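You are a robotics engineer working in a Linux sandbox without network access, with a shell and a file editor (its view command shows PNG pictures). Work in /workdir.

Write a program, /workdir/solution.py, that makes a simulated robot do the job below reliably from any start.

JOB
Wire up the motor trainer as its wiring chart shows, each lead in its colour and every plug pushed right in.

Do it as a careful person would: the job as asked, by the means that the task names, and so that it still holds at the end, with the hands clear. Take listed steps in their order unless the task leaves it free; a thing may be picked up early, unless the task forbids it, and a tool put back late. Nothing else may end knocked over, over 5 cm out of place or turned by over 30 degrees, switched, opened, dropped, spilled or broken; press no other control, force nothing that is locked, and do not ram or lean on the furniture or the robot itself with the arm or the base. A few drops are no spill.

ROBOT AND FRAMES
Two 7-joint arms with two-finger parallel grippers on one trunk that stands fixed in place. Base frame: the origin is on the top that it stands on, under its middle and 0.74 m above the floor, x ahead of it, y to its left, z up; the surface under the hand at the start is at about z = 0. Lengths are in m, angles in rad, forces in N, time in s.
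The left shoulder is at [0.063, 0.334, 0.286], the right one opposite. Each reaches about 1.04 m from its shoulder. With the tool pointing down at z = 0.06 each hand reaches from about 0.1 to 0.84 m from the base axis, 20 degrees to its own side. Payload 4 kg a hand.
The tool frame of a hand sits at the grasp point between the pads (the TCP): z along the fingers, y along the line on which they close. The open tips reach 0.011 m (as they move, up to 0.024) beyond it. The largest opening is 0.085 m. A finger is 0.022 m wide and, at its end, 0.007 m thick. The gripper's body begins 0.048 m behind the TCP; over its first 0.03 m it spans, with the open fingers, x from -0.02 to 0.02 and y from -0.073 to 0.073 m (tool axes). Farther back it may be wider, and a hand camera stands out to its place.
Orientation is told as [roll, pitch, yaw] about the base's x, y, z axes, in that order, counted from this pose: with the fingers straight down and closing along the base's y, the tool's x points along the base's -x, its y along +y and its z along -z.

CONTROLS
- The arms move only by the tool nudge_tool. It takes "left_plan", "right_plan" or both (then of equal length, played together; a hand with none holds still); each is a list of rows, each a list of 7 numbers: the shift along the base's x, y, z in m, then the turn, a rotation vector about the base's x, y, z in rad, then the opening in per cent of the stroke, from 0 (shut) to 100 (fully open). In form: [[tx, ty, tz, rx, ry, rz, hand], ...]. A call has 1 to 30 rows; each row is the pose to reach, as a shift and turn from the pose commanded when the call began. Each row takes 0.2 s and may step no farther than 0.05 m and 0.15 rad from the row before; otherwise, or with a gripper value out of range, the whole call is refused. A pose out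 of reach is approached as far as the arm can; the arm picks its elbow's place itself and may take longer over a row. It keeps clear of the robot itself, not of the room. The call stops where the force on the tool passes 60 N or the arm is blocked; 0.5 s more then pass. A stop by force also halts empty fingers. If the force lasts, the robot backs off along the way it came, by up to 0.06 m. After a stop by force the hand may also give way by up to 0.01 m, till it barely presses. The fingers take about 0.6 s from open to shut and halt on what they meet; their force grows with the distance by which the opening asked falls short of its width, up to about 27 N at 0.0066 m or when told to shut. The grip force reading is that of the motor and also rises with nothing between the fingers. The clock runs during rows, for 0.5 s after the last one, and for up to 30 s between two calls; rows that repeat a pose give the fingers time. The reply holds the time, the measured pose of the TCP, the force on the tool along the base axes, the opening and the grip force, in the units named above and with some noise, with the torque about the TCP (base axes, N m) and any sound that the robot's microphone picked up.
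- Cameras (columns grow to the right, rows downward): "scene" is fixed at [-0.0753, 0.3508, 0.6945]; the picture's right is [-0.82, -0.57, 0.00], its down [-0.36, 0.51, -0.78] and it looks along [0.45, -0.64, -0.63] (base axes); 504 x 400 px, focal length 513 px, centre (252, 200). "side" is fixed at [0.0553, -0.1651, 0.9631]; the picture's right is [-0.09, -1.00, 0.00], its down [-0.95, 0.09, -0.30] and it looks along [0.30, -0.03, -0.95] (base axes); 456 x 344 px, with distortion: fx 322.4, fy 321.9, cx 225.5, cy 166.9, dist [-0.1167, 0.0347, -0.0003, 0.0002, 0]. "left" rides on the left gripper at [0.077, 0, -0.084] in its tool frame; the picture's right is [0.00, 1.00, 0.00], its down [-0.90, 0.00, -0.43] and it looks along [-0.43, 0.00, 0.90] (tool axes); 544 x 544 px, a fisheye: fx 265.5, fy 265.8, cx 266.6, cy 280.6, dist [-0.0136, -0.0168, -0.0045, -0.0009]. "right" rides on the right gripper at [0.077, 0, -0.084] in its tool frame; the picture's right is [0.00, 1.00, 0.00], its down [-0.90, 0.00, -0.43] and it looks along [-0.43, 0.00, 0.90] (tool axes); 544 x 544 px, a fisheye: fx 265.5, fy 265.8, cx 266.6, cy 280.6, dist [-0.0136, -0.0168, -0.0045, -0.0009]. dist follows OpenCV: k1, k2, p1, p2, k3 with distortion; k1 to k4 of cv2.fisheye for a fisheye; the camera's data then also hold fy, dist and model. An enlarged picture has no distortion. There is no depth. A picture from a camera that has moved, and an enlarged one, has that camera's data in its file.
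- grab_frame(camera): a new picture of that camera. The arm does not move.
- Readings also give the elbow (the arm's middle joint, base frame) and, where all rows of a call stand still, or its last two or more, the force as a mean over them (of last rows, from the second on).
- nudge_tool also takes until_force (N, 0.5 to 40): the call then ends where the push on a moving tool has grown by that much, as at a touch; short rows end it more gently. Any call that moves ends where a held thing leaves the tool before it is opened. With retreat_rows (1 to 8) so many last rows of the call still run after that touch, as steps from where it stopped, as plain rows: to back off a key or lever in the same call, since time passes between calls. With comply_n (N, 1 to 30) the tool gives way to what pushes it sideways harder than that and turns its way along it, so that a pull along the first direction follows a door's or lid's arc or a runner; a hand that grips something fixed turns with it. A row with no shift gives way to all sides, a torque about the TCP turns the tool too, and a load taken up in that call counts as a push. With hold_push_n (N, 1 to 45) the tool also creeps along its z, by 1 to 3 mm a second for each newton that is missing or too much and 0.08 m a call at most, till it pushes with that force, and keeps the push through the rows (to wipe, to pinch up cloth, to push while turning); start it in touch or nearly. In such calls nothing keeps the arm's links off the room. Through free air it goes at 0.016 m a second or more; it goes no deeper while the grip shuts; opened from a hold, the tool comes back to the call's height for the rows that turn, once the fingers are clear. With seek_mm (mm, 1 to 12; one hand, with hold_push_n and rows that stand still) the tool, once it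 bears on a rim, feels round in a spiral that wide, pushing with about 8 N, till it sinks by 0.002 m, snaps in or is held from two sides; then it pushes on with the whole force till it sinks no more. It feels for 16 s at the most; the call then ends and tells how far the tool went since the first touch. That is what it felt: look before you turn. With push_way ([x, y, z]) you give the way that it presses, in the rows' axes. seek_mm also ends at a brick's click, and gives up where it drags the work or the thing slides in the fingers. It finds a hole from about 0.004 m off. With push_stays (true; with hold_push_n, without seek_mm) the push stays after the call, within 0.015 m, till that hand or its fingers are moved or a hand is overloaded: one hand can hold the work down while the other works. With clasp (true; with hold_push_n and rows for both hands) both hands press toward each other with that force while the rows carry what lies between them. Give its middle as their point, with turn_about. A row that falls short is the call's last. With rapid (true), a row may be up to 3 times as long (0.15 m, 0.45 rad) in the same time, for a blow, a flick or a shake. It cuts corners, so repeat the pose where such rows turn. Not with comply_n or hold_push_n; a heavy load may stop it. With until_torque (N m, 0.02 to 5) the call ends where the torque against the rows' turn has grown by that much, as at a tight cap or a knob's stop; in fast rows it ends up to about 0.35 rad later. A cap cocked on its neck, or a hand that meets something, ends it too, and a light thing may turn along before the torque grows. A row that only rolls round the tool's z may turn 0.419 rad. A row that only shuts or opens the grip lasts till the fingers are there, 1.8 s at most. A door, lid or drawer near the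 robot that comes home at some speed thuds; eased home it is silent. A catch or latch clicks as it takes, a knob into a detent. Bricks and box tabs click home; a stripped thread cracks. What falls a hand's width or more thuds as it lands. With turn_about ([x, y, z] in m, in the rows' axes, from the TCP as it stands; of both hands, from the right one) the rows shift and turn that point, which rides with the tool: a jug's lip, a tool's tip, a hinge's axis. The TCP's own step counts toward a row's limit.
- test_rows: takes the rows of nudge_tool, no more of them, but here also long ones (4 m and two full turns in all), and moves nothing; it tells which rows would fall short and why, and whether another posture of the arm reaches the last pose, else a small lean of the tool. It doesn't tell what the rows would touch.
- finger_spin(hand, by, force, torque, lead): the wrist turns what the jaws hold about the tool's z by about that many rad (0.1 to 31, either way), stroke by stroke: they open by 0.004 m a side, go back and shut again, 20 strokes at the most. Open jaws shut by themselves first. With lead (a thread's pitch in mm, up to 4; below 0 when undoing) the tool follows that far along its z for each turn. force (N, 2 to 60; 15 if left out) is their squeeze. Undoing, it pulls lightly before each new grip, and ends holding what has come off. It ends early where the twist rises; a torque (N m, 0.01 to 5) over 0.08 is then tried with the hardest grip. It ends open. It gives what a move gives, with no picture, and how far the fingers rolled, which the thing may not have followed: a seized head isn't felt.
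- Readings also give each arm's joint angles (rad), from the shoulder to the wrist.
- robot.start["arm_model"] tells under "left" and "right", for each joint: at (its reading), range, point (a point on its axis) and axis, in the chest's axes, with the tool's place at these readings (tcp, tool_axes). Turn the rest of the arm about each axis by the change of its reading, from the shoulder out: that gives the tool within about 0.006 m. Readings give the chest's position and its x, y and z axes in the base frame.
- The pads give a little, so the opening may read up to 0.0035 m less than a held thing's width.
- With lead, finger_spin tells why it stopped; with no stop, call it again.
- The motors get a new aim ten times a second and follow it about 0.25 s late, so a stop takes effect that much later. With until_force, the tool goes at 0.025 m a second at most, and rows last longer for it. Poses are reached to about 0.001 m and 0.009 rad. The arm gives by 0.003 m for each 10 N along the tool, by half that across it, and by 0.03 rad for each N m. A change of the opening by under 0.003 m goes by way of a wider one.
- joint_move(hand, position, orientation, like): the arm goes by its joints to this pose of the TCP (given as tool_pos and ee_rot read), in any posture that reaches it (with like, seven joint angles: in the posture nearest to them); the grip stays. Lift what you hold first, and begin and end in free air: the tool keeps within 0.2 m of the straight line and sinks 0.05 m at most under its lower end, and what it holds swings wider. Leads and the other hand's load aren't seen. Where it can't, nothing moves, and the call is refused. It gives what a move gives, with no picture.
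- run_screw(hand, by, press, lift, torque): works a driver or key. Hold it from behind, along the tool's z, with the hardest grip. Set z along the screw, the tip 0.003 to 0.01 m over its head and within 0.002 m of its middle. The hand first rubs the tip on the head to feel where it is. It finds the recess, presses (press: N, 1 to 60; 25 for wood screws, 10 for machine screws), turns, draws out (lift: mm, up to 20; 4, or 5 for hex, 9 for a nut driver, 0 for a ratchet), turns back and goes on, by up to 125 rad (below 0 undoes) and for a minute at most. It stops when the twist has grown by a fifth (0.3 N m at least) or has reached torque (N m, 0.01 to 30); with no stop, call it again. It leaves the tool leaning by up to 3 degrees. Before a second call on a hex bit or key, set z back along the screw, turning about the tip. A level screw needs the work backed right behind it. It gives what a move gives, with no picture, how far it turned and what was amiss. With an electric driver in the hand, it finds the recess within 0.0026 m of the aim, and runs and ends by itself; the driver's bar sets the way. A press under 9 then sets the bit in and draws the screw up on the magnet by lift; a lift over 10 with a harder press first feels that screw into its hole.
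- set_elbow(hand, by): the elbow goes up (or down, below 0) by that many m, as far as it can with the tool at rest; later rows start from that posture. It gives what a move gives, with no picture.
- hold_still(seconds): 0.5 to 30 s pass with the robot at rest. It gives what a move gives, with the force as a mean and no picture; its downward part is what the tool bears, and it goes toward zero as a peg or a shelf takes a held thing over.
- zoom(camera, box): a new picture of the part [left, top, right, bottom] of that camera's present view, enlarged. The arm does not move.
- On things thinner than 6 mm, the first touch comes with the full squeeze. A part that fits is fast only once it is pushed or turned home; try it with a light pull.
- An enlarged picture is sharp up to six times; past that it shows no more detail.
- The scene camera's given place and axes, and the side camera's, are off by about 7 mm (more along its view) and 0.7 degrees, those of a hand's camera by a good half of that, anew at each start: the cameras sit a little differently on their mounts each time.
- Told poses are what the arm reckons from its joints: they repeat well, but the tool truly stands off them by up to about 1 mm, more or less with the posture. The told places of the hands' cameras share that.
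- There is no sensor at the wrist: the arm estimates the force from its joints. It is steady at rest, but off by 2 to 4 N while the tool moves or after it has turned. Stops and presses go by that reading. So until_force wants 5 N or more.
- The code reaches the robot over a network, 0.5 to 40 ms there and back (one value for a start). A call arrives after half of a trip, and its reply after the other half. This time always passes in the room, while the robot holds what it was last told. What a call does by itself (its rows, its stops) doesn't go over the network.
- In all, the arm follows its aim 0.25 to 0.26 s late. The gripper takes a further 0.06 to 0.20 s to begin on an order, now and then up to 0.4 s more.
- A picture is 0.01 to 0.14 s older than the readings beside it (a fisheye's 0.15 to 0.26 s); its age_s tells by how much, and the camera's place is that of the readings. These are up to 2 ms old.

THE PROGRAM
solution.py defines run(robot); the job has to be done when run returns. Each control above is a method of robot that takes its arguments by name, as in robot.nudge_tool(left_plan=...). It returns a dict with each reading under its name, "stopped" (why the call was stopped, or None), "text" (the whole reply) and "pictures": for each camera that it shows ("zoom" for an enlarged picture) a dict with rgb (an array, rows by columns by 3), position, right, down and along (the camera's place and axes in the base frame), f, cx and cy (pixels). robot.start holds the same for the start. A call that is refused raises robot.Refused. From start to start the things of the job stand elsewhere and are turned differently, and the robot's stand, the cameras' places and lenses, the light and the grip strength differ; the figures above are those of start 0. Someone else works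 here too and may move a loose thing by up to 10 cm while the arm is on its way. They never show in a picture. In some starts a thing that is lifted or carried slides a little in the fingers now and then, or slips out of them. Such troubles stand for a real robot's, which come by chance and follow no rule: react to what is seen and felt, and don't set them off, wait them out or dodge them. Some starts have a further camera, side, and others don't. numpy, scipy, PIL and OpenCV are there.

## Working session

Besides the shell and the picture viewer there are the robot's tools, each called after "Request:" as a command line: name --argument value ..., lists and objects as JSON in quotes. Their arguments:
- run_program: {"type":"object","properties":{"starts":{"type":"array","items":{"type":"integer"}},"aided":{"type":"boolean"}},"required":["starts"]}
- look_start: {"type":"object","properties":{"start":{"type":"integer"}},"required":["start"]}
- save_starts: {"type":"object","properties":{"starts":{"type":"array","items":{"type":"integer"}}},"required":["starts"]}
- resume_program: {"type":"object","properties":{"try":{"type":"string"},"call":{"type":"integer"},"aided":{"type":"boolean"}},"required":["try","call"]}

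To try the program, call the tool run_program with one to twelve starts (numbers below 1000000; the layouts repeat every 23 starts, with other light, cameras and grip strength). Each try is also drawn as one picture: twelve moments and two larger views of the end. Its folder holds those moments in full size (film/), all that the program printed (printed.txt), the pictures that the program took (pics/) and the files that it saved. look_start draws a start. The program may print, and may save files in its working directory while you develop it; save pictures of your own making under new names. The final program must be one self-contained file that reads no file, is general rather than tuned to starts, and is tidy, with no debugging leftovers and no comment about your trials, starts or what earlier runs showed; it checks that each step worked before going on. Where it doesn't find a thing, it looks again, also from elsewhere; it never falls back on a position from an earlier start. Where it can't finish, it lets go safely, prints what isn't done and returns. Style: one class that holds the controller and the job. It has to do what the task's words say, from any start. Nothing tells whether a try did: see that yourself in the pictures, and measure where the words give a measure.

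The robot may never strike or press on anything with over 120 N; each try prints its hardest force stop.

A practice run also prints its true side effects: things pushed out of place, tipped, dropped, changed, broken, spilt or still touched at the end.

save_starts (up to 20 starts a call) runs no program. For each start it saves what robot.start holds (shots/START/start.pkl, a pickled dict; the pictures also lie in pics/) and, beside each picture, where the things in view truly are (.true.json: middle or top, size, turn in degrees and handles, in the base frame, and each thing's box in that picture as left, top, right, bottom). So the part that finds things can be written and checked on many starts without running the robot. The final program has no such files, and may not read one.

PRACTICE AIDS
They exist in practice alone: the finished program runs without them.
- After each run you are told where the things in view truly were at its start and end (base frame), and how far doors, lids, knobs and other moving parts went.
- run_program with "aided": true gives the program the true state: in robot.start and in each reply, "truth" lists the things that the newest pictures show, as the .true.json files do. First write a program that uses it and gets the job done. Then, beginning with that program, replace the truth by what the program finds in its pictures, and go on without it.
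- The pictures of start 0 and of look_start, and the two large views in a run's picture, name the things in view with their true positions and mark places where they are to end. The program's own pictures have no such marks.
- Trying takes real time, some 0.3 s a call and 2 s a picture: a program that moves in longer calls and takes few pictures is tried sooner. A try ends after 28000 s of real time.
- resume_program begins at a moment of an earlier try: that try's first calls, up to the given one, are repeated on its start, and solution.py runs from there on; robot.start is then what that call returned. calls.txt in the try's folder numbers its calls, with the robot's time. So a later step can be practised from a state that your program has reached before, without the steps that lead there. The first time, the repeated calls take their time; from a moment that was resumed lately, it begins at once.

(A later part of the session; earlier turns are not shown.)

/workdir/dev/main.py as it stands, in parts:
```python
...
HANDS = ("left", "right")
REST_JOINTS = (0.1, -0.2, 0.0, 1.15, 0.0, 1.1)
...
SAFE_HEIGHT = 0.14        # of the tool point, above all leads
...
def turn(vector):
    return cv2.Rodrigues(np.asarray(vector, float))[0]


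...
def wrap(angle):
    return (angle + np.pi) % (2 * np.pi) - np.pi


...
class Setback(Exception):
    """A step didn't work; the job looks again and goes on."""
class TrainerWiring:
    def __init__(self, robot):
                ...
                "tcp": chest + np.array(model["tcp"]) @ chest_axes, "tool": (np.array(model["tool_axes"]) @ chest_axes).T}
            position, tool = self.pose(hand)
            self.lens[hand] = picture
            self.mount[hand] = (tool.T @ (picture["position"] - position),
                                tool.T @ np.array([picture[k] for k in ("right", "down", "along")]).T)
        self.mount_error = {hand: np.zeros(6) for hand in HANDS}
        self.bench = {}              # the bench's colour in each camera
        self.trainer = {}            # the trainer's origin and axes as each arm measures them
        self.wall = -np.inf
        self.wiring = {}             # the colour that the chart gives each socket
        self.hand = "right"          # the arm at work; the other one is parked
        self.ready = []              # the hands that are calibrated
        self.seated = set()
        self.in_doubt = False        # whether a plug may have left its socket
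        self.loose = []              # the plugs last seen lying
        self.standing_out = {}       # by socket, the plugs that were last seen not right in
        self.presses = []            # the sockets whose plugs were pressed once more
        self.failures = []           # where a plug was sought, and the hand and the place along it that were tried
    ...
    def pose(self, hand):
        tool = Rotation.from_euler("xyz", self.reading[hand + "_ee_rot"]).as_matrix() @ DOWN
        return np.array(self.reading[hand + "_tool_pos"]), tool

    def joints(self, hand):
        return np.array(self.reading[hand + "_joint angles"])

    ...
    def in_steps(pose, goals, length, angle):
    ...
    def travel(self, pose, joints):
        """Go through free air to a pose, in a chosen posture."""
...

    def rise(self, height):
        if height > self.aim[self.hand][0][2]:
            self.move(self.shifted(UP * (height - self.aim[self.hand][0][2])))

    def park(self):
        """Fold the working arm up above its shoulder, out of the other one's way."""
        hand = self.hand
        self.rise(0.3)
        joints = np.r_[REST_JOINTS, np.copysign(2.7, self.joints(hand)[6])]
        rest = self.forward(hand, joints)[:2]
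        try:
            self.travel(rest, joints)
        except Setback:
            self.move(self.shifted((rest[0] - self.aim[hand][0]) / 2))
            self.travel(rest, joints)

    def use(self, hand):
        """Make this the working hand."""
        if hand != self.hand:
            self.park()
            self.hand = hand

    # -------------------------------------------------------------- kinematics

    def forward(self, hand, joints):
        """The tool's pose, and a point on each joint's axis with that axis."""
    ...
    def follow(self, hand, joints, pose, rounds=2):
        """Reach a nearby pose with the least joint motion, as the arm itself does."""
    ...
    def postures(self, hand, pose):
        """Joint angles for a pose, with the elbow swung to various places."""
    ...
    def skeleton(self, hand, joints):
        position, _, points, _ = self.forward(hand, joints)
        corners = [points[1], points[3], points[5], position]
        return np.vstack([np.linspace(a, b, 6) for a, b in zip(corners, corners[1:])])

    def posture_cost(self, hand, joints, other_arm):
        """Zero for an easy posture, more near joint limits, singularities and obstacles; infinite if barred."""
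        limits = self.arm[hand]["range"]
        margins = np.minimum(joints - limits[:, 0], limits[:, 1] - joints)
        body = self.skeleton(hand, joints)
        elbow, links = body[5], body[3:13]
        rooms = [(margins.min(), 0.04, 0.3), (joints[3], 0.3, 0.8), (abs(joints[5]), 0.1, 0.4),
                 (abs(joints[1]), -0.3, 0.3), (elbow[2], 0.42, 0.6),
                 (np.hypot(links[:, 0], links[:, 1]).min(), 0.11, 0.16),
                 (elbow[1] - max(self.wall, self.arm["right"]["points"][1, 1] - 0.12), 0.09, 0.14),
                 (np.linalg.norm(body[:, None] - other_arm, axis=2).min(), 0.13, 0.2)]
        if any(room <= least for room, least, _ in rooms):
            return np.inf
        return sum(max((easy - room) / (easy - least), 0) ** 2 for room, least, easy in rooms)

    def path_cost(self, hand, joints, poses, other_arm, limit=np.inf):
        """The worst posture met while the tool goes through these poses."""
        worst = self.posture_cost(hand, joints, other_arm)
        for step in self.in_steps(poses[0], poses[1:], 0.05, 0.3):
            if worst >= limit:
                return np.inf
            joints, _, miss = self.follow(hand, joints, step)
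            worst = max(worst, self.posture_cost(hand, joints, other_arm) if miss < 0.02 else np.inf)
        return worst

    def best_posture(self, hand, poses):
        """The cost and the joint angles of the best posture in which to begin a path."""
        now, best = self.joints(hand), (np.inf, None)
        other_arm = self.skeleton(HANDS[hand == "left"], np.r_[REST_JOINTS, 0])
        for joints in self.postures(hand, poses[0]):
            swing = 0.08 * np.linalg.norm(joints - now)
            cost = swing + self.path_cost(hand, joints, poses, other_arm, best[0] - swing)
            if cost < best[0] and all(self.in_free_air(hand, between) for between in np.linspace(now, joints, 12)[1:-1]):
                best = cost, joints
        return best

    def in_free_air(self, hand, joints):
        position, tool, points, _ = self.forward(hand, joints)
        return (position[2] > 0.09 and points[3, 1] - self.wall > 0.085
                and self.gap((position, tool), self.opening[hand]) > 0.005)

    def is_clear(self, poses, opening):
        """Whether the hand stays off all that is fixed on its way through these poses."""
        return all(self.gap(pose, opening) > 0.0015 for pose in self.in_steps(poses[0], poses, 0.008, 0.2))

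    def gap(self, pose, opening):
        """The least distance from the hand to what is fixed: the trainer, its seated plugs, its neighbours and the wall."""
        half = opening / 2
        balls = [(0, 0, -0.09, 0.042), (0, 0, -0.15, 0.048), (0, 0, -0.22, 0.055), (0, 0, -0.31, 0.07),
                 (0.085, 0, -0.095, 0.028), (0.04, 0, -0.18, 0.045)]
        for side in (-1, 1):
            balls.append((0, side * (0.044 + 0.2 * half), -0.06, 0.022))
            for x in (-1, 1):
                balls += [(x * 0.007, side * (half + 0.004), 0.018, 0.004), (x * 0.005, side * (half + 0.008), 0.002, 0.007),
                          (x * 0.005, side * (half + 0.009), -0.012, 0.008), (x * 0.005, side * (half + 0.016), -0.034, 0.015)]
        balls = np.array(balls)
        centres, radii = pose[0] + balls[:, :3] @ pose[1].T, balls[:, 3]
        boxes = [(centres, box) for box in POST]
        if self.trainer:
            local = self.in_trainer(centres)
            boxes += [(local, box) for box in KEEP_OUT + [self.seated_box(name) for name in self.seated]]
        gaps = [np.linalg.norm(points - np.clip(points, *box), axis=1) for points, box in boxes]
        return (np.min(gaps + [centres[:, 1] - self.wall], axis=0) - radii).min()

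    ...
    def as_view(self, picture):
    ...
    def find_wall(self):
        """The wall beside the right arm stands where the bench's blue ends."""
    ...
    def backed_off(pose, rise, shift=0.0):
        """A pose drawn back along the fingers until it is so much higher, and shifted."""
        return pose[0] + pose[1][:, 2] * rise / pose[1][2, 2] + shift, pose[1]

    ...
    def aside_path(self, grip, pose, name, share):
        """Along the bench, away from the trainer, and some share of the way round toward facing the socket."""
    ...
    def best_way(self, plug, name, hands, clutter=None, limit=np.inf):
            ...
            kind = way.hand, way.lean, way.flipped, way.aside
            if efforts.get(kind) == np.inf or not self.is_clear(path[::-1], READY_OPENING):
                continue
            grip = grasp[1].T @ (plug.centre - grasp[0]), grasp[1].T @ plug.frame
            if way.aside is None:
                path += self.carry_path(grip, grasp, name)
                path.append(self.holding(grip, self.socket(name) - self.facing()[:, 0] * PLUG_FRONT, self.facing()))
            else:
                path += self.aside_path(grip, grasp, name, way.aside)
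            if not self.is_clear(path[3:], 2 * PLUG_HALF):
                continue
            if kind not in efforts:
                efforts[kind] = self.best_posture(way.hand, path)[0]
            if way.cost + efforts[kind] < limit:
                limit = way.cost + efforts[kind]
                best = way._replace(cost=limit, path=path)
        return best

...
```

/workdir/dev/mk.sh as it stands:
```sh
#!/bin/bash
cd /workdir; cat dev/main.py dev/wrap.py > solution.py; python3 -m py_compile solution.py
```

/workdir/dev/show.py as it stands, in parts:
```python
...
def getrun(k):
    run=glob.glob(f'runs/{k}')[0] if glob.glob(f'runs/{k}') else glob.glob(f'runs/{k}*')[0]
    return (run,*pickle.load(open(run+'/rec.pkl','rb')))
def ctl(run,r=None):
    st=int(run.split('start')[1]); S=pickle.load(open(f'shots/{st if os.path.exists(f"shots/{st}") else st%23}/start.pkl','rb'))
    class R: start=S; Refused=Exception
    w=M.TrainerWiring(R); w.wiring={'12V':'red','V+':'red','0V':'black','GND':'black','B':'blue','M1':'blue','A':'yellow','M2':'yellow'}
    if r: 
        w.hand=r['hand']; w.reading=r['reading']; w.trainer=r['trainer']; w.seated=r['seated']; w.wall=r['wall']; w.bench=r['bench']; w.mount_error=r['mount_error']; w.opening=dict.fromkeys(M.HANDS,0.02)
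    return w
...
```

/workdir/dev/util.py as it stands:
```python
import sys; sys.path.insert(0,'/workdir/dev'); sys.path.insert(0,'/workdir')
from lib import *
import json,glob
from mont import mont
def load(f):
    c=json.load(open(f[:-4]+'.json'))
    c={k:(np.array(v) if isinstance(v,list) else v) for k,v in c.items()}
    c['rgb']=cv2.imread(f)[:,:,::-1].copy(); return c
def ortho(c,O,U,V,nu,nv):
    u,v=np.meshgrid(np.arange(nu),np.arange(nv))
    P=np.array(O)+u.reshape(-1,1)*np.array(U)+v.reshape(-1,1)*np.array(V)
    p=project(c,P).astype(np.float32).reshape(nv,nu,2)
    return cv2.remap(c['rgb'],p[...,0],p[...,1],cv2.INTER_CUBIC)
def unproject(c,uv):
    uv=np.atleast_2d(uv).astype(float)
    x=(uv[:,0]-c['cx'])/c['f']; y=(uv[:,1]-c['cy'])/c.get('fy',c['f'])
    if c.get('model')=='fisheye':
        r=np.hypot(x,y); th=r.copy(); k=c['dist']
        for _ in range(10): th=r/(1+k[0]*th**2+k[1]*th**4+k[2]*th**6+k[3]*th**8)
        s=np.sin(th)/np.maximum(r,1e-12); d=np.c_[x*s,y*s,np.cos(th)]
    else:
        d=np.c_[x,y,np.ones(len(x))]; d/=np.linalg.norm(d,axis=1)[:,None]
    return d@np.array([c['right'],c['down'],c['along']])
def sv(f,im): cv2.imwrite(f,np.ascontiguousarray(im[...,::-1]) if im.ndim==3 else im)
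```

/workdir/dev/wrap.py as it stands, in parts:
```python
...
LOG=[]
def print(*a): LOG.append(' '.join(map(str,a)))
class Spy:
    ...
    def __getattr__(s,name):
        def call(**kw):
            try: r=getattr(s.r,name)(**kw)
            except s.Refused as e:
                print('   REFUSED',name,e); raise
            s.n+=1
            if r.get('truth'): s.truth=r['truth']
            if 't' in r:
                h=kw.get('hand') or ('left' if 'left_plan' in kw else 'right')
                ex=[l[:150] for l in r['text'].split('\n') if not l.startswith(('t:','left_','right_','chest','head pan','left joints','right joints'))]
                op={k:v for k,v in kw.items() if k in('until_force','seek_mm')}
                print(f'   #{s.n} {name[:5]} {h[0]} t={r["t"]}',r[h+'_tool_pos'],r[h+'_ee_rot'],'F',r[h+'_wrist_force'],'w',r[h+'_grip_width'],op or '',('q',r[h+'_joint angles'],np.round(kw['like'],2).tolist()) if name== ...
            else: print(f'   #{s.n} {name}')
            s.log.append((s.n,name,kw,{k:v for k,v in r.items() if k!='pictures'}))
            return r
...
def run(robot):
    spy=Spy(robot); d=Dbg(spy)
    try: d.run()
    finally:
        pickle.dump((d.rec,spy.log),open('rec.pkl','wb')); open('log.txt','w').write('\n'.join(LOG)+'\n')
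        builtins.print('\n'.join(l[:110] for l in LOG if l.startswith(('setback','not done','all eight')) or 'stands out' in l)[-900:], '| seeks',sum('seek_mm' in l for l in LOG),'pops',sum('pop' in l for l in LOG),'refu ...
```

```bash
cd /workdir; sed -n '1,2p' runs/015_start117/log.txt; grep -n "#3[3-9] " runs/015_start117/log.txt | cut -c1-260; cat > dev/t23.py <<'E'
from show import *
np.set_printoptions(precision=3,suppress=True,linewidth=170)
run,rec,log=getrun('015_start117')
w=ctl(run)
print(w.arm['right']['points'])
for n,name,kw,r in log:
    if 25<=n<=38 and 'right_elbow' in r:
        q=np.array(r['right_joint angles']); p,t,pts,ax=w.forward('right',q)
        print(n,name[:5],q,'elbow',r['right_elbow'],'wrist',pts[5],'ax3',ax[3])
run,rec,log=getrun('018_start242866'); w=ctl(run)
q0=w.joints('right'); q1=np.r_[M.REST_JOINTS,-2.7]; print(q0,w.pose('right')[0])
for k in np.linspace(0,0.5,11):
    q=q0+(q1-q0)*k; p,t,pts,ax=w.forward('right',q); print(round(k,2),q[:4],'elbow',pts[3],'wrist',pts[5],'tcp',p,'ax5',ax[5])
print()
for d in sorted(glob.glob('shots/*'),key=lambda d:int(d[6:])):
    S=pickle.load(open(d+'/start.pkl','rb'))
    class R: start=S; Refused=Exception
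    w=M.TrainerWiring(R); q0=w.joints('right'); q1=np.r_[M.REST_JOINTS,0]
    F=[w.forward('right',q0+(q1-q0)*k) for k in np.linspace(0,1,21)]
    print(d[6:],q0[:4],'wrist y',round(F[0][2][5][1],3),round(min(f[2][5][1] for f in F),3),'tcp y',round(F[0][0][1],3),round(min(f[0][1] for f in F),3))
E
python3 dev/t23.py; grep -H "^wall" runs/01[4-8]*/log.txt | awk '{print $2}' | sort | uniq -c | tr '\n' ' '
```

```text
   #1 grab_frame
wall -0.497
40:   #33 joint r t=60.7 [0.2972, -0.2299, 0.1344] [-0.002, -0.096, -0.347] F [-0.2, -1.4, 1.6] w 0.0852  ('q', [-1.843, -0.26, -2.079, 2.379, -0.318, 0.578, 2.798], [-1.84, -0.25, -2.08, 2.38, -0.31, 0.57, 2.78]) 
41:   #34 nudge r t=61.6 [0.2973, -0.2299, 0.1344] [-0.002, -0.096, -0.349] F [0.0, -1.3, 1.6] w 0.0852   
42:   #35 grab_frame
43:   #36 nudge r t=63.3 [0.2972, -0.2299, 0.1343] [-0.002, -0.096, -0.349] F [0.4, -1.0, 1.7] w 0.0196   
45:   #37 nudge r t=67.1 [0.2977, -0.2299, 0.3] [-0.001, -0.101, -0.349] F [-0.2, -0.4, -0.1] w 0.0196   ['the right upper arm leant on something, up to 19 N']
46:   #38 joint r t=73.3 [0.5051, -0.2837, 0.7387] [0.681, -0.928, -0.691] F [-1.1, -2.1, 0.9] w 0.0196  ('q', [0.115, -0.194, 0.007, 1.14, 0.009, 1.11, 2.695], [0.1, -0.2, 0.0, 1.15, 0.0, 1.1, 2.7]) ['the right upper arm leant on something, up to 12 N']
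47:   #39 joint l t=76.4 [0.2711, -0.1456, 0.2351] [0.002, -0.002, 0.004] F [-0.8, 0.2, 1.6] w 0.0196  ('q', [1.049, 0.565, -0.178, 1.328, 0.101, 1.257, 1.908], [1.06, 0.56, -0.15, 1.33, 0.09, 1.25, 1.92]) 
[[ 0.06  -0.33   0.158]
 [ 0.055 -0.329  0.286]
 [ 0.056 -0.239  0.476]
 [ 0.068 -0.144  0.663]
 [ 0.222 -0.279  0.626]
 [ 0.299 -0.35   0.608]
 [ 0.299 -0.349  0.441]]
25 nudge [ 0.049 -0.195 -0.033  1.145 -0.021  1.105 -2.686] elbow [-0.0219, -0.339, 0.6981] wrist [ 0.233 -0.311  0.881] ax3 [-0.082  0.997 -0.007]
26 joint [ 0.049 -0.197 -0.033  1.145 -0.021  1.103 -2.686] elbow [-0.0219, -0.339, 0.6981] wrist [ 0.232 -0.311  0.882] ax3 [-0.082  0.997 -0.007]
27 joint [-1.234 -0.463 -1.176  2.222 -0.466  1.154 -2.841] elbow [-0.0128, -0.151, 0.6599] wrist [ 0.262 -0.23   0.529] ax3 [ 0.09   0.907 -0.412]
28 nudge [-1.232 -0.463 -1.176  2.222 -0.466  1.154 -2.841] elbow [-0.0128, -0.151, 0.6599] wrist [ 0.262 -0.23   0.529] ax3 [ 0.088  0.907 -0.412]
30 joint [-1.834 -0.34  -1.634  2.477 -0.759  0.688 -1.651] elbow [0.086, -0.186, 0.6801] wrist [ 0.256 -0.298  0.441] ax3 [ 0.183  0.925 -0.333]
31 nudge [-1.834 -0.34  -1.632  2.477 -0.759  0.688 -1.653] elbow [0.0861, -0.1848, 0.6799] wrist [ 0.256 -0.299  0.441] ax3 [ 0.185  0.925 -0.333]
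33 joint [-1.843 -0.26  -2.079  2.379 -0.318  0.578  2.798] elbow [0.0759, -0.217, 0.691] wrist [ 0.269 -0.219  0.443] ax3 [-0.242  0.944 -0.225]
34 nudge [-1.843 -0.26  -2.077  2.379 -0.318  0.578  2.798] elbow [0.0759, -0.217, 0.691] wrist [ 0.269 -0.22   0.443] ax3 [-0.24   0.944 -0.225]
36 nudge [-1.845 -0.26  -2.079  2.379 -0.318  0.578  2.798] elbow [0.0759, -0.217, 0.691] wrist [ 0.269 -0.22   0.443] ax3 [-0.24   0.944 -0.225]
37 nudge [-1.478  0.255 -2.161  2.005  0.316  1.246  2.004] elbow [0.054, -0.4318, 0.6941] wrist [ 0.269 -0.219  0.608] ax3 [-0.629  0.749  0.21 ]
38 joint [ 0.115 -0.194  0.007  1.14   0.009  1.11   2.695] elbow [-0.0202, -0.3449, 0.699] wrist [ 0.233 -0.311  0.883] ax3 [-0.108  0.994  0.001]
[ 1.101  0.297  1.553  1.55  -0.295  1.581 -2.695] [ 0.416 -0.351  0.38 ]
0.0 [1.101 0.297 1.553 1.55 ] elbow [ 0.129 -0.22   0.686] wrist [ 0.415 -0.35   0.689] tcp [ 0.416 -0.351  0.379] ax5 [ 0.432  0.902 -0.002]
0.05 [1.051 0.272 1.475 1.53 ] elbow [ 0.129 -0.232  0.689] wrist [ 0.419 -0.354  0.692] tcp [ 0.428 -0.354  0.382] ax5 [0.405 0.914 0.009]
0.1 [1.001 0.247 1.398 1.51 ] elbow [ 0.128 -0.244  0.692] wrist [ 0.421 -0.357  0.696] tcp [ 0.439 -0.357  0.387] ax5 [0.377 0.926 0.022]
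0.15 [0.951 0.222 1.32  1.49 ] elbow [ 0.126 -0.256  0.695] wrist [ 0.422 -0.36   0.701] tcp [ 0.451 -0.359  0.393] ax5 [0.349 0.936 0.035]
0.2 [0.901 0.198 1.242 1.47 ] elbow [ 0.122 -0.267  0.697] wrist [ 0.422 -0.362  0.707] tcp [ 0.462 -0.36   0.4  ] ax5 [0.321 0.946 0.049]
0.25 [0.851 0.173 1.165 1.45 ] elbow [ 0.118 -0.277  0.699] wrist [ 0.42  -0.364  0.714] tcp [ 0.473 -0.36   0.409] ax5 [0.292 0.954 0.062]
0.3 [0.801 0.148 1.087 1.43 ] elbow [ 0.113 -0.288  0.701] wrist [ 0.417 -0.366  0.723] tcp [ 0.484 -0.36   0.42 ] ax5 [0.263 0.962 0.075]
0.35 [0.751 0.123 1.009 1.41 ] elbow [ 0.107 -0.297  0.703] wrist [ 0.413 -0.367  0.732] tcp [ 0.494 -0.36   0.433] ax5 [0.234 0.968 0.087]
0.4 [0.701 0.098 0.932 1.39 ] elbow [ 0.1   -0.306  0.704] wrist [ 0.406 -0.368  0.742] tcp [ 0.503 -0.359  0.448] ax5 [0.205 0.974 0.097]
0.45 [0.651 0.073 0.854 1.37 ] elbow [ 0.093 -0.315  0.705] wrist [ 0.399 -0.368  0.752] tcp [ 0.512 -0.357  0.464] ax5 [0.176 0.979 0.105]
0.5 [0.601 0.048 0.776 1.35 ] elbow [ 0.084 -0.322  0.706] wrist [ 0.39  -0.367  0.764] tcp [ 0.519 -0.355  0.483] ax5 [0.147 0.983 0.111]

0 [-0.037  0.009  0.194  1.731] wrist y -0.401 -0.401 tcp y -0.4 -0.4
1 [-1.895 -0.658 -1.061  1.642] wrist y -0.291 -0.313 tcp y -0.291 -0.308
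2 [-1.658 -0.445 -1.025  1.995] wrist y -0.35 -0.35 tcp y -0.349 -0.355
3 [-1.695 -0.501 -0.888  1.906] wrist y -0.361 -0.361 tcp y -0.361 -0.371
4 [-2.26  -0.724 -1.211  1.529] wrist y -0.347 -0.347 tcp y -0.347 -0.347
5 [-2.302 -0.789 -1.133  1.609] wrist y -0.363 -0.363 tcp y -0.363 -0.363
6 [-1.836 -0.62  -1.204  1.831] wrist y -0.288 -0.312 tcp y -0.288 -0.292
7 [-2.379 -0.819 -1.045  1.738] wrist y -0.402 -0.402 tcp y -0.402 -0.402
8 [-1.719 -0.503 -0.974  1.782] wrist y -0.338 -0.338 tcp y -0.339 -0.346
9 [-1.868 -0.656 -1.11   1.885] wrist y -0.31 -0.312 tcp y -0.31 -0.31
10 [-1.452 -0.387 -0.794  2.011] wrist y -0.374 -0.374 tcp y -0.375 -0.386
11 [-1.676 -0.476 -0.939  1.991] wrist y -0.361 -0.361 tcp y -0.36 -0.369
12 [-1.862 -0.653 -1.077  1.89 ] wrist y -0.315 -0.315 tcp y -0.316 -0.316
13 [-2.238 -0.749 -1.272  1.648] wrist y -0.344 -0.344 tcp y -0.344 -0.344
14 [-1.876 -0.62  -0.949  1.707] wrist y -0.328 -0.328 tcp y -0.328 -0.338
15 [-1.719 -0.494 -1.033  1.772] wrist y -0.328 -0.328 tcp y -0.328 -0.332
16 [-1.894 -0.686 -1.112  1.662] wrist y -0.275 -0.313 tcp y -0.275 -0.299
17 [-1.826 -0.602 -1.08   1.885] wrist y -0.321 -0.321 tcp y -0.321 -0.322
18 [0.754 0.302 1.143 1.487] wrist y -0.359 -0.365 tcp y -0.359 -0.36
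19 [-0.33  -0.017 -0.051  1.686] wrist y -0.413 -0.413 tcp y -0.412 -0.412
20 [-2.363 -0.827 -1.08   1.77 ] wrist y -0.398 -0.398 tcp y -0.398 -0.398
21 [-1.45  -0.391 -0.782  1.909] wrist y -0.37 -0.37 tcp y -0.37 -0.381
22 [-1.745 -0.518 -1.056  1.899] wrist y -0.334 -0.334 tcp y -0.333 -0.337
101 [-1.829 -0.604 -1.087  1.92 ] wrist y -0.324 -0.324 tcp y -0.325 -0.326
512 [-1.902 -0.691 -1.117  1.627] wrist y -0.268 -0.313 tcp y -0.268 -0.298
2345 [-1.667 -0.463 -0.983  1.988] wrist y -0.354 -0.354 tcp y -0.354 -0.361
9001 [-1.676 -0.476 -0.972  1.946] wrist y -0.352 -0.352 tcp y -0.351 -0.358
31415 [-2.354 -0.834 -1.077  1.726] wrist y -0.388 -0.388 tcp y -0.388 -0.388
40007 [-0.73  -0.075 -0.209  1.955] wrist y -0.457 -0.457 tcp y -0.457 -0.458
65000 [-1.449 -0.391 -0.759  2.007] wrist y -0.379 -0.379 tcp y -0.379 -0.392
123456 [-1.723 -0.51  -0.979  1.852] wrist y -0.342 -0.342 tcp y -0.342 -0.348
242866 [1.101 0.297 1.553 1.55 ] wrist y -0.35 -0.368 tcp y -0.351 -0.36
250003 [0.826 0.396 1.278 1.646] wrist y -0.356 -0.364 tcp y -0.357 -0.357
777777 [-1.777 -0.536 -1.077  1.974] wrist y -0.338 -0.338 tcp y -0.338 -0.341
880011 [-1.719 -0.503 -1.011  1.826] wrist y -0.335 -0.335 tcp y -0.336 -0.341
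999998 [-1.782 -0.552 -1.065  1.871] wrist y -0.328 -0.328 tcp y -0.326 -0.329
      2 -0.44       3 -0.441       1 -0.442       3 -0.443       1 -0.444       5 -0.445       1 -0.447       2 -0.449       2 -0.45       2 -0.451       1 -0.455       1 -0.489       1 -0.491       2 -0.493       6 -0.495       1 -0.496       2 -0.497       3 -0.498       1 -0.499       1 -0.547       1 -0.549 
```

```bash
cd /workdir; cat > dev/t24.py <<'E'
from show import *
np.set_printoptions(precision=2,suppress=True,linewidth=200)
out=[]
for run in sorted(glob.glob('runs/01[2-9]_*')):
    try: rec,log=pickle.load(open(run+'/rec.pkl','rb'))
    except Exception: continue
    w=ctl(run); wall=rec[-1]['wall']; last=None
    for n,name,kw,r in log:
        if 'right_elbow' not in r: continue
        if last is not None and name=='nudge_tool':
            h='left' if 'left_plan' in kw else 'right'
            q0=np.array(last[h+'_joint angles']); q1=np.array(r[h+'_joint angles'])
            a=w.forward(h,q0)[:2]; q=q0
            goals=[(a[0]+np.array(row[:3]),M.turn(row[3:6])@a[1]) for row in kw[h+'_plan']] if not r['stopped'] else [w.forward(h,q1)[:2]]
            for s in w.in_steps(a,goals,0.03,0.2): q=w.follow(h,q,s)[0]
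            e0,ep,e1=[w.forward(h,x)[2][3] for x in (q0,q,q1)]
            out.append((np.linalg.norm(ep-e1),h,run[5:],n,q0,q1,q,e0,ep,e1,e1[1]-wall))
        last=r
pickle.dump(out,open('/tmp/drift.pkl','wb'))
for h in M.HANDS:
    O=sorted([o for o in out if o[1]==h],key=lambda o:-o[0]); print(h,len(O),np.percentile([o[0]*1000 for o in O],[50,90,99,100]))
    for o in O[:7]: print(f'  {o[0]*1000:.0f}',o[2],o[3],'q0',o[4],'q1',o[5],'pred',o[6][:3],'e',o[7],o[9],f'room {o[10]:.3f}')
O=sorted([o for o in out if o[1]=='right'],key=lambda o:o[10]); print([(o[2],o[3],round(o[10],3)) for o in O[:25]])
E
python3 dev/t24.py
```

```text
left 6101 [0.95 2.74 4.59 7.51]
  8 014_start3 147 q0 [ 0.61  0.68 -0.3   1.84  0.27  0.68  2.09] q1 [ 0.59  0.7  -0.27  1.79  0.24  0.71  2.15] pred [ 0.57  0.71 -0.3 ] e [0.28 0.18 0.61] [0.29 0.18 0.61] room 0.676
  7 012_start2 76 q0 [1.13 0.87 0.   1.35 0.02 0.91 2.01] q1 [ 1.11  0.9   0.02  1.29 -0.01  0.96  2.05] pred [ 1.09  0.9  -0.  ] e [0.2  0.04 0.56] [0.21 0.04 0.55] room 0.529
  7 014_start1 175 q0 [ 0.94  0.63  0.19  1.94 -0.17  0.57  2.5 ] q1 [ 0.92  0.65  0.21  1.88 -0.19  0.62  2.55] pred [0.89 0.65 0.18] e [0.21 0.13 0.63] [0.22 0.13 0.62] room 0.581
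  7 012_start7 130 q0 [ 0.69  0.75 -0.18  1.68  0.28  0.7   2.11] q1 [ 0.69  0.76 -0.19  1.66  0.29  0.72  2.12] pred [ 0.67  0.77 -0.19] e [0.28 0.15 0.6 ] [0.29 0.15 0.59] room 0.650
  7 012_start2 194 q0 [ 1.03  0.84 -0.07  1.43  0.01  0.9   2.06] q1 [ 1.01  0.86 -0.06  1.39 -0.02  0.94  2.1 ] pred [ 0.99  0.86 -0.07] e [0.23 0.07 0.57] [0.23 0.06 0.56] room 0.555
  6 012_start7 223 q0 [ 0.97  1.2  -0.46  0.71  0.61  1.26  1.83] q1 [ 0.97  1.21 -0.46  0.68  0.6   1.28  1.85] pred [ 0.96  1.22 -0.46] e [0.29 0.01 0.44] [0.29 0.01 0.44] room 0.509
  6 016_start918273 61 q0 [ 0.71  0.66 -0.15  1.87  0.15  0.63  2.19] q1 [ 0.69  0.68 -0.13  1.81  0.12  0.67  2.26] pred [ 0.67  0.68 -0.16] e [0.26 0.17 0.62] [0.27 0.17 0.61] room 0.660
right 799 [  0.73   2.53  43.16 102.07]
  102 016_start60221 40 q0 [ 1.32  0.74  1.49  2.17 -0.9   1.   -2.84] q1 [ 1.43  0.81  2.04  1.84 -0.74  1.61 -2.84] pred [1.55 0.58 1.86] e [ 0.14 -0.05  0.59] [ 0.12 -0.03  0.57] room 0.470
  100 017_start7 40 q0 [ 1.32  0.76  1.51  2.17 -0.91  1.01 -2.84] q1 [ 1.43  0.82  2.04  1.84 -0.75  1.61 -2.84] pred [1.54 0.59 1.87] e [ 0.14 -0.05  0.59] [ 0.12 -0.02  0.57] room 0.475
  81 013_start10 18 q0 [ 1.33  0.6   1.54  2.33 -0.82  0.86 -2.73] q1 [ 1.55  0.69  2.15  1.98 -0.6   1.49 -2.77] pred [1.71 0.51 2.08] e [ 0.13 -0.1   0.63] [ 0.08 -0.06  0.61] room 0.486
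  71 016_start299792 37 q0 [ 1.34  0.65  1.58  2.33 -0.85  0.91 -2.72] q1 [ 1.54  0.71  2.15  1.97 -0.61  1.51 -2.78] pred [1.67 0.55 2.08] e [ 0.13 -0.08  0.62] [ 0.08 -0.05  0.6 ] room 0.494
  61 015_start19 40 q0 [ 1.3   0.8   1.54  2.16 -0.94  1.06 -2.77] q1 [ 1.43  0.77  2.    1.83 -0.72  1.57 -2.86] pred [1.5  0.63 1.89] e [ 0.15 -0.04  0.57] [ 0.12 -0.04  0.58] room 0.462
  50 018_start242866 3 q0 [ 0.89  0.08  1.18  1.5  -0.19  1.45 -2.74] q1 [ 0.19  0.27  0.46  0.66 -0.26  2.06 -2.92] pred [0.51 0.34 1.15] e [ 0.09 -0.31  0.7 ] [ 0.18 -0.31  0.69] room 0.136
  45 012_start0 21 q0 [ 1.3   0.86  1.59  2.16 -0.98  1.12 -2.73] q1 [ 1.42  0.78  2.    1.83 -0.73  1.57 -2.85] pred [1.47 0.68 1.92] e [ 0.16 -0.02  0.56] [ 0.12 -0.04  0.58] room 0.462
[('015_start117', 37, np.float64(0.065)), ('015_start22', 40, np.float64(0.096)), ('012_start8', 21, np.float64(0.105)), ('015_start22', 28, np.float64(0.106)), ('013_start11', 21, np.float64(0.106)), ('014_start14', 34, np.float64(0.106)), ('016_start602214', 40, np.float64(0.107)), ('014_start4', 34, np.float64(0.108)), ('018_start211480', 40, np.float64(0.108)), ('016_start2718', 40, np.float64(0.109)), ('018_start4990', 40, np.float64(0.109)), ('014_start5', 34, np.float64(0.11)), ('018_start10309', 40, np.float64(0.11)), ('018_start193275', 40, np.float64(0.11)), ('015_start18', 40, np.float64(0.111)), ('013_start13', 21, np.float64(0.111)), ('016_start1003', 40, np.float64(0.111)), ('018_start589319', 40, np.float64(0.111)), ('013_start11', 9, np.float64(0.112)), ('018_start932999', 41, np.float64(0.112)), ('012_start8', 9, np.float64(0.112)), ('013_start12', 21, np.float64(0.113)), ('018_start672808', 40, np.float64(0.113)), ('013_start9', 21, np.float64(0.113)), ('017_start12', 40, np.float64(0.114))]
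```

```bash
cd /workdir; grep -h REFUSED runs/0*/log.txt | cut -c1-200 | sort | uniq -c | head -5; python3 - <<'E'
s=open('dev/main.py').read()
def rep(a,b,n=1):
    global s
    assert s.count(a)==n,(s.count(a),a)
    s=s.replace(a,b)
old=s[s.index("    def rise(self, height)"):s.index("    def use(self, hand)")]
rep(old,'''    def park(self):
        """Fold the working arm up above its shoulder, by way of a place that is high and off the wall."""
        hand, now = self.hand, self.joints(self.hand)
        position, tool = self.aim[hand]
        halfway = np.maximum(position, (-np.inf, self.wall + 0.17, 0.3)), tool
        rest = np.r_[REST_JOINTS, np.copysign(2.7, now[6])]

        def drawback(joints):
            room = min(self.least_room(hand, now, joints), self.least_room(hand, joints, rest), 0.03)
            return min(self.posture_cost(hand, joints), 20) + 0.3 * np.linalg.norm(joints - now) - 300 * room

        for joints in sorted(self.postures(hand, halfway), key=drawback)[:3]:
            try:
                self.travel(halfway, joints)
                return self.travel(self.forward(hand, rest)[:2], rest)
            except Setback as setback:
                print(f"setback: {setback}")
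        raise Setback(f"the {hand} arm can't be parked")

''')
rep('''    def posture_cost(self, hand, joints, other_arm):''','''    def posture_cost(self, hand, joints):''')
rep('''                 (elbow[1] - max(self.wall, self.arm["right"]["points"][1, 1] - 0.12), 0.09, 0.14),
                 (np.linalg.norm(body[:, None] - other_arm, axis=2).min(), 0.13, 0.2)]''','''                 (elbow[1] - self.wall, 0.095, 0.16),
                 (np.linalg.norm(body[:, None] - self.parked[HANDS[hand == "left"]], axis=2).min(), 0.13, 0.2)]''')
rep('''    def path_cost(self, hand, joints, poses, other_arm, limit=np.inf):''','''    def path_cost(self, hand, joints, poses, limit=np.inf):''')
rep('''self.posture_cost(hand, joints, other_arm)''','''self.posture_cost(hand, joints)''',2)
rep('''        other_arm = self.skeleton(HANDS[hand == "left"], np.r_[REST_JOINTS, 0])
''','')
rep('''self.path_cost(hand, joints, poses, other_arm, best[0] - swing)''','''self.path_cost(hand, joints, poses, best[0] - swing)''')
rep('''            if cost < best[0] and all(self.in_free_air(hand, between) for between in np.linspace(now, joints, 12)[1:-1]):
''','''            if cost < best[0] and self.least_room(hand, now, joints) > 0:
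''')
old=s[s.index("    def in_free_air(self"):s.index("    def is_clear(self")]
rep(old,'''    def least_room(self, hand, start, end):
        """The room to spare, from the bench and from all that is fixed, while the joints go from one posture to another."""
        steps = [self.forward(hand, joints) for joints in np.linspace(start, end, 16)[1:-1]]
        return min(min(position[2] - 0.09, points[3, 1] - self.wall - 0.09, self.gap((position, tool), self.opening[hand]) - 0.005)
                   for position, tool, points, _ in steps)

''')
rep("(0, 0, -0.31, 0.07)","(0, 0, -0.31, 0.086)")
rep('''        self.wall = -np.inf
''','''        self.parked = {hand: self.skeleton(hand, np.r_[REST_JOINTS, 0]) for hand in HANDS}
        self.wall = self.parked["right"][:, 1].min() - 0.11      # until it is seen, it is taken to be close by
''')
rep('''                path += self.aside_path(grip, grasp, name, way.aside)
''','''                path += self.aside_path(grip, grasp, name, way.aside)
            path.append(self.backed_off(path[-1], SAFE_HEIGHT - path[-1][0][2]))
''')
open('dev/main.py','w').write(s)
E
cat > dev/t25.py <<'E'
"""room on the new parking path, from every logged parking state and every saved start"""
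from show import *
import time
np.set_printoptions(precision=2,suppress=True,linewidth=200)
def raw(w,h,a,b):
    F=[w.forward(h,q) for q in np.linspace(a,b,30)]
    return min(f[2][3,1]-w.wall for f in F),min(f[2][5,1]-w.wall for f in F),min(f[0][2] for f in F),max(np.linalg.norm(np.cross(f[0]-F[0][0],(F[-1][0]-F[0][0])/(1e-9+np.linalg.norm(F[-1][0]-F[0][0])))) for f in F)
def test(w,tag):
    h=w.hand; path=[w.joints(h)]; w.aim[h]=w.pose(h)
    w.travel=lambda pose,j: path.append(j)
    w.park(); r=np.array([raw(w,h,a,b) for a,b in zip(path,path[1:])]); f=w.forward(h,path[0])
    res.append((tag,h,r[:,0].min(),r[:,1].min(),f[2][5,1]-w.wall,r[:,2].min()-min(f[0][2],0.3),r[:,3].max(),np.linalg.norm(path[1]-path[0]),w.posture_cost(h,path[1])))
res=[]
for d in sorted(glob.glob('shots/*')):
    S=pickle.load(open(d+'/start.pkl','rb'))
    class R: start=S; Refused=Exception
    w=M.TrainerWiring(R); w.look=lambda: w.as_view(S['pictures']['right']); w.find_wall(); test(w,d)
for run in sorted(glob.glob('runs/01[4-9]_*')):
    rec,log=pickle.load(open(run+'/rec.pkl','rb')); L=[x for x in log if 'right_elbow' in x[3]]
    for i,(n,name,kw,r) in enumerate(L):
        if name=='joint_move' and np.allclose(kw['like'][:6],M.REST_JOINTS) and i>2:
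            w=ctl(run,rec[-1]); w.hand=kw['hand']; w.reading=L[i-2][3]; w.seated=set(); test(w,f'{run[5:]}:{n}')
for k,name,sg in ((2,'elbow room',1),(3,'wrist room',1),(5,'dip',1),(6,'off line',-1),(7,'swing',-1),(8,'cost',-1)):
    print(name); 
    for r in sorted(res,key=lambda r:sg*r[k])[:4]: print('  ',r[0],r[1],np.array(r[2:]).round(3).tolist())
print('wrist loses',max(r[4]-r[3] for r in res if r[3]<0.115), len(res))
E
time python3 dev/t25.py
```

```text
elbow room
   016_start602214:41 right [0.097, 0.129, 0.274, 0.0, 0.071, 1.01, 0.988]
   016_start602214:254 right [0.097, 0.129, 0.272, 0.0, 0.061, 0.516, 0.173]
   018_start193275:41 right [0.097, 0.129, 0.275, 0.0, 0.065, 0.73, 0.644]
   018_start193275:269 right [0.097, 0.129, 0.273, 0.0, 0.056, 0.492, 0.117]
wrist room
   shots/5 right [0.099, 0.079, 0.079, 0.051, 0.07, 0.429, 0.065]
   shots/11 right [0.102, 0.084, 0.084, 0.009, 0.029, 0.659, 0.006]
   shots/18 right [0.097, 0.085, 0.085, 0.06, 0.072, 0.396, 0.165]
   shots/19 right [0.155, 0.087, 0.087, 0.066, 0.031, 1.844, 0.028]
dip
   shots/2 right [0.148, 0.142, 0.142, 0.0, 0.035, 0.314, 0.0]
   shots/40007 right [0.2, 0.087, 0.087, 0.0, 0.067, 0.425, 0.082]
   shots/777777 right [0.101, 0.107, 0.107, 0.0, 0.028, 0.642, 0.013]
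   014_start1:20 left [0.665, 0.424, 0.43, 0.0, 0.087, 0.636, 0.0]
off line
   016_start299792:38 right [0.202, 0.177, 0.29, 0.0, 0.153, 1.245, 0.192]
   018_start933718:39 right [0.204, 0.18, 0.276, 0.0, 0.15, 1.03, 0.1]
   016_start60221:41 right [0.151, 0.141, 0.282, 0.0, 0.139, 1.166, 0.33]
   016_start27182:41 right [0.153, 0.145, 0.273, 0.0, 0.136, 0.943, 0.169]
swing
   shots/0 right [0.117, 0.097, 0.097, 0.044, 0.055, 6.187, 1.396]
   015_start22:41 right [0.097, 0.129, 0.273, 0.0, 0.04, 2.26, 0.0]
   018_start4990:41 right [0.107, 0.139, 0.28, 0.0, 0.044, 2.106, 0.0]
   shots/19 right [0.155, 0.087, 0.087, 0.066, 0.031, 1.844, 0.028]
cost
   016_start60221:241 left [0.554, 0.32, 0.322, 0.0, 0.108, 0.747, 1.45]
   015_start19:241 left [0.562, 0.318, 0.324, 0.0, 0.107, 0.665, 1.404]
   shots/0 right [0.117, 0.097, 0.097, 0.044, 0.055, 6.187, 1.396]
   017_start7:377 left [0.558, 0.322, 0.324, 0.0, 0.108, 0.738, 1.377]
wrist loses 0.16613237213214122 171
real	0m33.004s
user	0m31.882s
sys	0m0.868s
```

```bash
cd /workdir; python3 - <<'E'
s=open('dev/main.py').read()
def rep(a,b,n=1):
    global s
    assert s.count(a)==n,(s.count(a),a)
    s=s.replace(a,b)
rep('''        halfway = np.maximum(position, (-np.inf, self.wall + 0.17, 0.3)), tool
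        rest = np.r_[REST_JOINTS, np.copysign(2.7, now[6])]
''','''        halfway = self.postures(hand, (np.maximum(position, (-np.inf, self.wall + 0.17, 0.3)), tool))
        roll = np.clip(now[6], -2.7, 2.7)
        rest = np.r_[REST_JOINTS, np.copysign(2.7, roll)]
''')
rep('''        for joints in sorted(self.postures(hand, halfway), key=drawback)[:3]:
            try:
                self.travel(halfway, joints)
                return self.travel(self.forward(hand, rest)[:2], rest)
''','''        for joints in sorted((np.r_[joints[:6], roll] for joints in halfway), key=drawback)[:3]:
            try:
                for posture in (joints, rest):
                    self.travel(self.forward(hand, posture)[:2], posture)
                return
''')
open('dev/main.py','w').write(s)
t=open('dev/t25.py').read()
t=t.replace("print('wrist loses',max(r[4]-r[3] for r in res if r[3]<0.115), len(res))","print('wrist loses',[(r[0],round(r[3],3),round(r[4],3)) for r in res if r[3]<0.115 and r[4]-r[3]>0.0005], len(res))")
open('dev/t25.py','w').write(t)
E
python3 dev/t25.py
```

```text
elbow room
   016_start602214:41 right [0.097, 0.129, 0.274, 0.0, 0.071, 0.994, 0.988]
   016_start602214:254 right [0.097, 0.129, 0.272, 0.0, 0.061, 0.515, 0.173]
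   018_start193275:41 right [0.097, 0.129, 0.275, 0.0, 0.065, 0.7, 0.644]
   018_start193275:269 right [0.097, 0.129, 0.273, 0.0, 0.056, 0.491, 0.117]
wrist room
   shots/5 right [0.099, 0.079, 0.079, 0.051, 0.07, 0.292, 0.065]
   shots/11 right [0.102, 0.084, 0.084, 0.009, 0.029, 0.46, 0.0]
   shots/18 right [0.097, 0.085, 0.085, 0.061, 0.064, 0.207, 0.0]
   shots/19 right [0.118, 0.087, 0.087, 0.066, 0.049, 1.802, 0.475]
dip
   shots/6 right [0.101, 0.13, 0.157, -0.036, 0.079, 1.981, 0.403]
   015_start17:244 right [0.101, 0.133, 0.278, -0.008, 0.056, 1.929, 0.008]
   shots/2 right [0.148, 0.142, 0.142, 0.0, 0.035, 0.232, 0.0]
   shots/40007 right [0.144, 0.087, 0.087, 0.0, 0.061, 1.752, 0.068]
off line
   016_start299792:38 right [0.196, 0.212, 0.29, 0.0, 0.125, 0.997, 0.002]
   018_start933718:39 right [0.197, 0.212, 0.276, 0.0, 0.123, 1.091, 0.0]
   017_start2:356 left [0.541, 0.269, 0.275, 0.0, 0.117, 0.578, 0.428]
   015_start117:236 left [0.552, 0.274, 0.28, 0.0, 0.117, 0.584, 0.479]
swing
   018_start4990:41 right [0.107, 0.139, 0.28, 0.0, 0.039, 2.106, 0.041]
   015_start22:41 right [0.097, 0.129, 0.273, 0.0, 0.04, 2.095, 0.0]
   shots/512 right [0.1, 0.13, 0.176, 0.019, 0.068, 2.033, 0.35]
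   shots/6 right [0.101, 0.13, 0.157, -0.036, 0.079, 1.981, 0.403]
cost
   016_start60221:241 left [0.554, 0.32, 0.322, 0.0, 0.108, 0.745, 1.45]
   015_start19:241 left [0.562, 0.318, 0.324, 0.0, 0.107, 0.665, 1.404]
   017_start7:377 left [0.558, 0.322, 0.324, 0.0, 0.108, 0.736, 1.377]
   016_start27182:241 left [0.561, 0.318, 0.324, 0.0, 0.106, 0.671, 1.343]
wrist loses [] 171
```

```bash
cd /workdir; python3 - <<'E'
t=open('dev/wrap.py').read()
t=t.replace("'refused',sum('REFUSED' in l for l in LOG))","'refused',sum('REFUSED' in l for l in LOG),'leant',sum('leant' in l or 'blocked' in l for l in LOG))")
open('dev/wrap.py','w').write(t)
E
cat > dev/t26.py <<'E'
"""least wall room of elbow and wrist in runs, and all kinds of remarks in the replies"""
from show import *
import re,collections
K=collections.Counter(); o=[]
for run in sorted(glob.glob('runs/'+sys.argv[1])):
    rec,log=pickle.load(open(run+'/rec.pkl','rb')); w=ctl(run,rec[-1]); L=[x for x in log if 'right_elbow' in x[3]]; best=[(9,0),(9,0)]
    for (_,_,_,a),(n,name,kw,b) in zip(L,L[1:]):
        for l in b['text'].split('\n'):
            if not l.startswith(('t:','left_','right_','chest','head pan','left joints','right joints')): K[re.sub(r'-?[\d.]+','#',l)[:110]]+=1
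        h=kw.get('hand') or ('left' if 'left_plan' in kw else 'right')
        for q in np.linspace(a[h+'_joint angles'],b[h+'_joint angles'],10 if name=='joint_move' else 2)[1:]:
            P=w.forward(h,q)[2]; best=[min(best[0],(P[3,1]-w.wall,n)),min(best[1],(P[5,1]-w.wall,n))]
    o.append(f'{run[14:]} e{best[0][0]*1000:.0f}#{best[0][1]} w{best[1][0]*1000:.0f}#{best[1][1]}')
print(' | '.join(o))
for k,v in K.most_common(): print(v,k)
E
python3 dev/t26.py '01[4-8]*' | tail -22; bash dev/mk.sh
```

```text
1 e106#21 w139#35 | 14 e88#21 w129#35 | 15 e95#21 w139#35 | 3 e145#21 w180#35 | 4 e89#21 w130#35 | 5 e89#21 w131#319 | 6 e99#35 w116#112 | 117 e65#37 w175#209 | 17 e100#41 w84#219 | 18 e95#27 w131#41 | 19 e153#27 w157#41 | 20 e145#27 w181#230 | 21 e141#27 w171#213 | 22 e93#41 w129#41 | 1003 e90#27 w132#41 | 14142 e144#27 w182#212 | 161803 e148#27 w178#211 | 2718 e95#27 w131#41 | 27182 e152#27 w157#41 | 299792 e200#239 w105#211 | 5150 e146#27 w175#211 | 60221 e149#27 w154#41 | 602214 e87#27 w128#41 | 731945 e96#27 w138#41 | 8086 e108#28 w141#3 | 918273 e147#41 w175#211 | 0 e150#27 w96#328 | 12 e94#27 w134#41 | 2 e146#39 w159#3 | 7 e152#27 w157#41 | 10309 e89#27 w130#41 | 110742 e147#27 w180#227 | 193275 e96#41 w112#121 | 201621 e143#27 w171#220 | 211480 e90#27 w132#41 | 242866 e105#29 w97#4 | 276757 e138#27 w172#218 | 4990 e106#27 w138#41 | 589319 e90#27 w133#27 | 672808 e95#27 w138#41 | 932999 e91#28 w128#3 | 933718 e201#28 w109#219
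336 heard: snap
187 stops so far: #
8 stopped in row # (left hand): the force on the tool changed by as much as was asked; the commanded pose now li
2 the right upper arm leant on something, up to # N
2 stopped in row # (right hand): the force on the tool changed by as much as was asked; the commanded pose now l
1 the left tool went since the first touch: [#, #, #]
1 stopped in row # (left hand): it sank and bears again, or is held from two sides; the commanded pose is now th
1 the right tool went since the first touch: [#, #, #]
1 stopped in row # (right hand): it sank and bears again, or is held from two sides; the commanded pose is now t
```

Request:
run_program --starts '[117,242866]' --aided true

```text
start 117: the program ran to its end; ended at 368 s after 245 calls; force stops 0; side effects: none; picture: runs/020_start117/film.png
truly, at the start (base frame, m): black lead middle [0.138, 0.041, 0.003]; black plug middle [0.231, 0.08, 0.006], turned -83.0 degrees; black plug middle [0.237, 0.026, 0.006], turned -83.0 degrees; red lead middle [0.134, -0.112, 0.003]; red plug middle [0.222, -0.067, 0.006], turned -74.0 degrees; red plug middle [0.232, -0.1, 0.006], turned -71.0 degrees; blue lead middle [0.151, -0.182, 0.003]; blue plug middle [0.249, -0.167, 0.006], turned -94.0 degrees; blue plug middle [0.245, -0.217, 0.006], turned -98.0 degrees; yellow lead middle [0.195, -0.313, 0.003]; yellow plug middle [0.295, -0.315, 0.006], turned -107.0 degrees; yellow plug middle [0.28, -0.367, 0.006], turned -107.0 degrees; wiring chart middle [0.54, -0.02, 0.133], turned -89.0 degrees
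truly, at the end (base frame, m): black lead middle [0.238, -0.07, 0.022]; black plug middle [0.332, -0.025, 0.036], turned -90.0 degrees; black plug middle [0.332, -0.115, 0.036], turned -90.0 degrees; red lead middle [0.238, -0.035, 0.02]; red plug middle [0.332, 0.01, 0.036], turned -90.0 degrees; red plug middle [0.332, -0.08, 0.036], turned -90.0 degrees; blue lead middle [0.237, -0.217, 0.019]; blue plug middle [0.332, -0.19, 0.036], turned -91.0 degrees; blue plug middle [0.332, -0.245, 0.036], turned -90.0 degrees; yellow lead middle [0.24, -0.218, 0.023]; yellow plug middle [0.332, -0.155, 0.036], turned -90.0 degrees; yellow plug middle [0.332, -0.28, 0.036], turned -89.0 degrees
truly, parts that move: training arm turntable turns from -60 (shut) to 60 (open) degrees: 40 at the start, 40 to 40 on the way, 40 at the end; blue upper arm turns from 30 (shut) to 120 (open) degrees: 43 at the start, 43 to 43 on the way, 43 at the end; green forearm turns from -105 (shut) to 20 (open) degrees: -96 at the start, -96 to -96 on the way, -96 at the end; orange claw turns from -80 (shut) to 80 (open) degrees: 45 at the start, 45 to 45 on the way, 45 at the end
all eight plugs are in | seeks 0 pops 0 refused 0 leant 0

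start 242866: the program ran to its end; ended at 370 s after 249 calls; force stops 0; side effects: none; picture: runs/020_start242866/film.png
truly, at the start (base frame, m): black lead middle [0.152, 0.036, 0.004]; black plug middle [0.249, 0.062, 0.006], turned -89.0 degrees; black plug middle [0.25, 0.008, 0.006], turned -91.0 degrees; red lead middle [0.225, 0.016, 0.003]; red plug middle [0.324, 0.029, 0.006], turned -98.0 degrees; red plug middle [0.317, -0.025, 0.006], turned -98.0 degrees; blue lead middle [0.229, -0.071, 0.003]; blue plug middle [0.329, -0.061, 0.006], turned -100.0 degrees; blue plug middle [0.32, -0.114, 0.006], turned -100.0 degrees; yellow lead middle [0.231, -0.196, 0.003]; yellow plug middle [0.329, -0.221, 0.006], turned -120.0 degrees; yellow plug middle [0.302, -0.268, 0.006], turned -120.0 degrees; wiring chart middle [0.597, -0.095, 0.133], turned -90.0 degrees
truly, at the end (base frame, m): black lead middle [0.288, -0.02, 0.021]; black plug middle [0.382, 0.025, 0.036], turned -90.0 degrees; black plug middle [0.382, -0.065, 0.036], turned -90.0 degrees; red lead middle [0.288, 0.015, 0.019]; red plug middle [0.382, 0.06, 0.036], turned -90.0 degrees; red plug middle [0.382, -0.03, 0.036], turned -90.0 degrees; blue lead middle [0.287, -0.167, 0.02]; blue plug middle [0.382, -0.14, 0.036], turned -90.0 degrees; blue plug middle [0.382, -0.195, 0.036], turned -90.0 degrees; yellow lead middle [0.291, -0.167, 0.019]; yellow plug middle [0.382, -0.105, 0.036], turned -90.0 degrees; yellow plug middle [0.382, -0.23, 0.036], turned -90.0 degrees
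truly, parts that move: training arm turntable turns from -60 (shut) to 60 (open) degrees: 40 at the start, 40 to 40 on the way, 40 at the end; blue upper arm turns from 30 (shut) to 120 (open) degrees: 43 at the start, 43 to 43 on the way, 43 at the end; green forearm turns from -105 (shut) to 20 (open) degrees: -96 at the start, -96 to -96 on the way, -96 at the end; orange claw turns from -80 (shut) to 80 (open) degrees: 45 at the start, 45 to 45 on the way, 45 at the end
all eight plugs are in | seeks 0 pops 0 refused 0 leant 0
```

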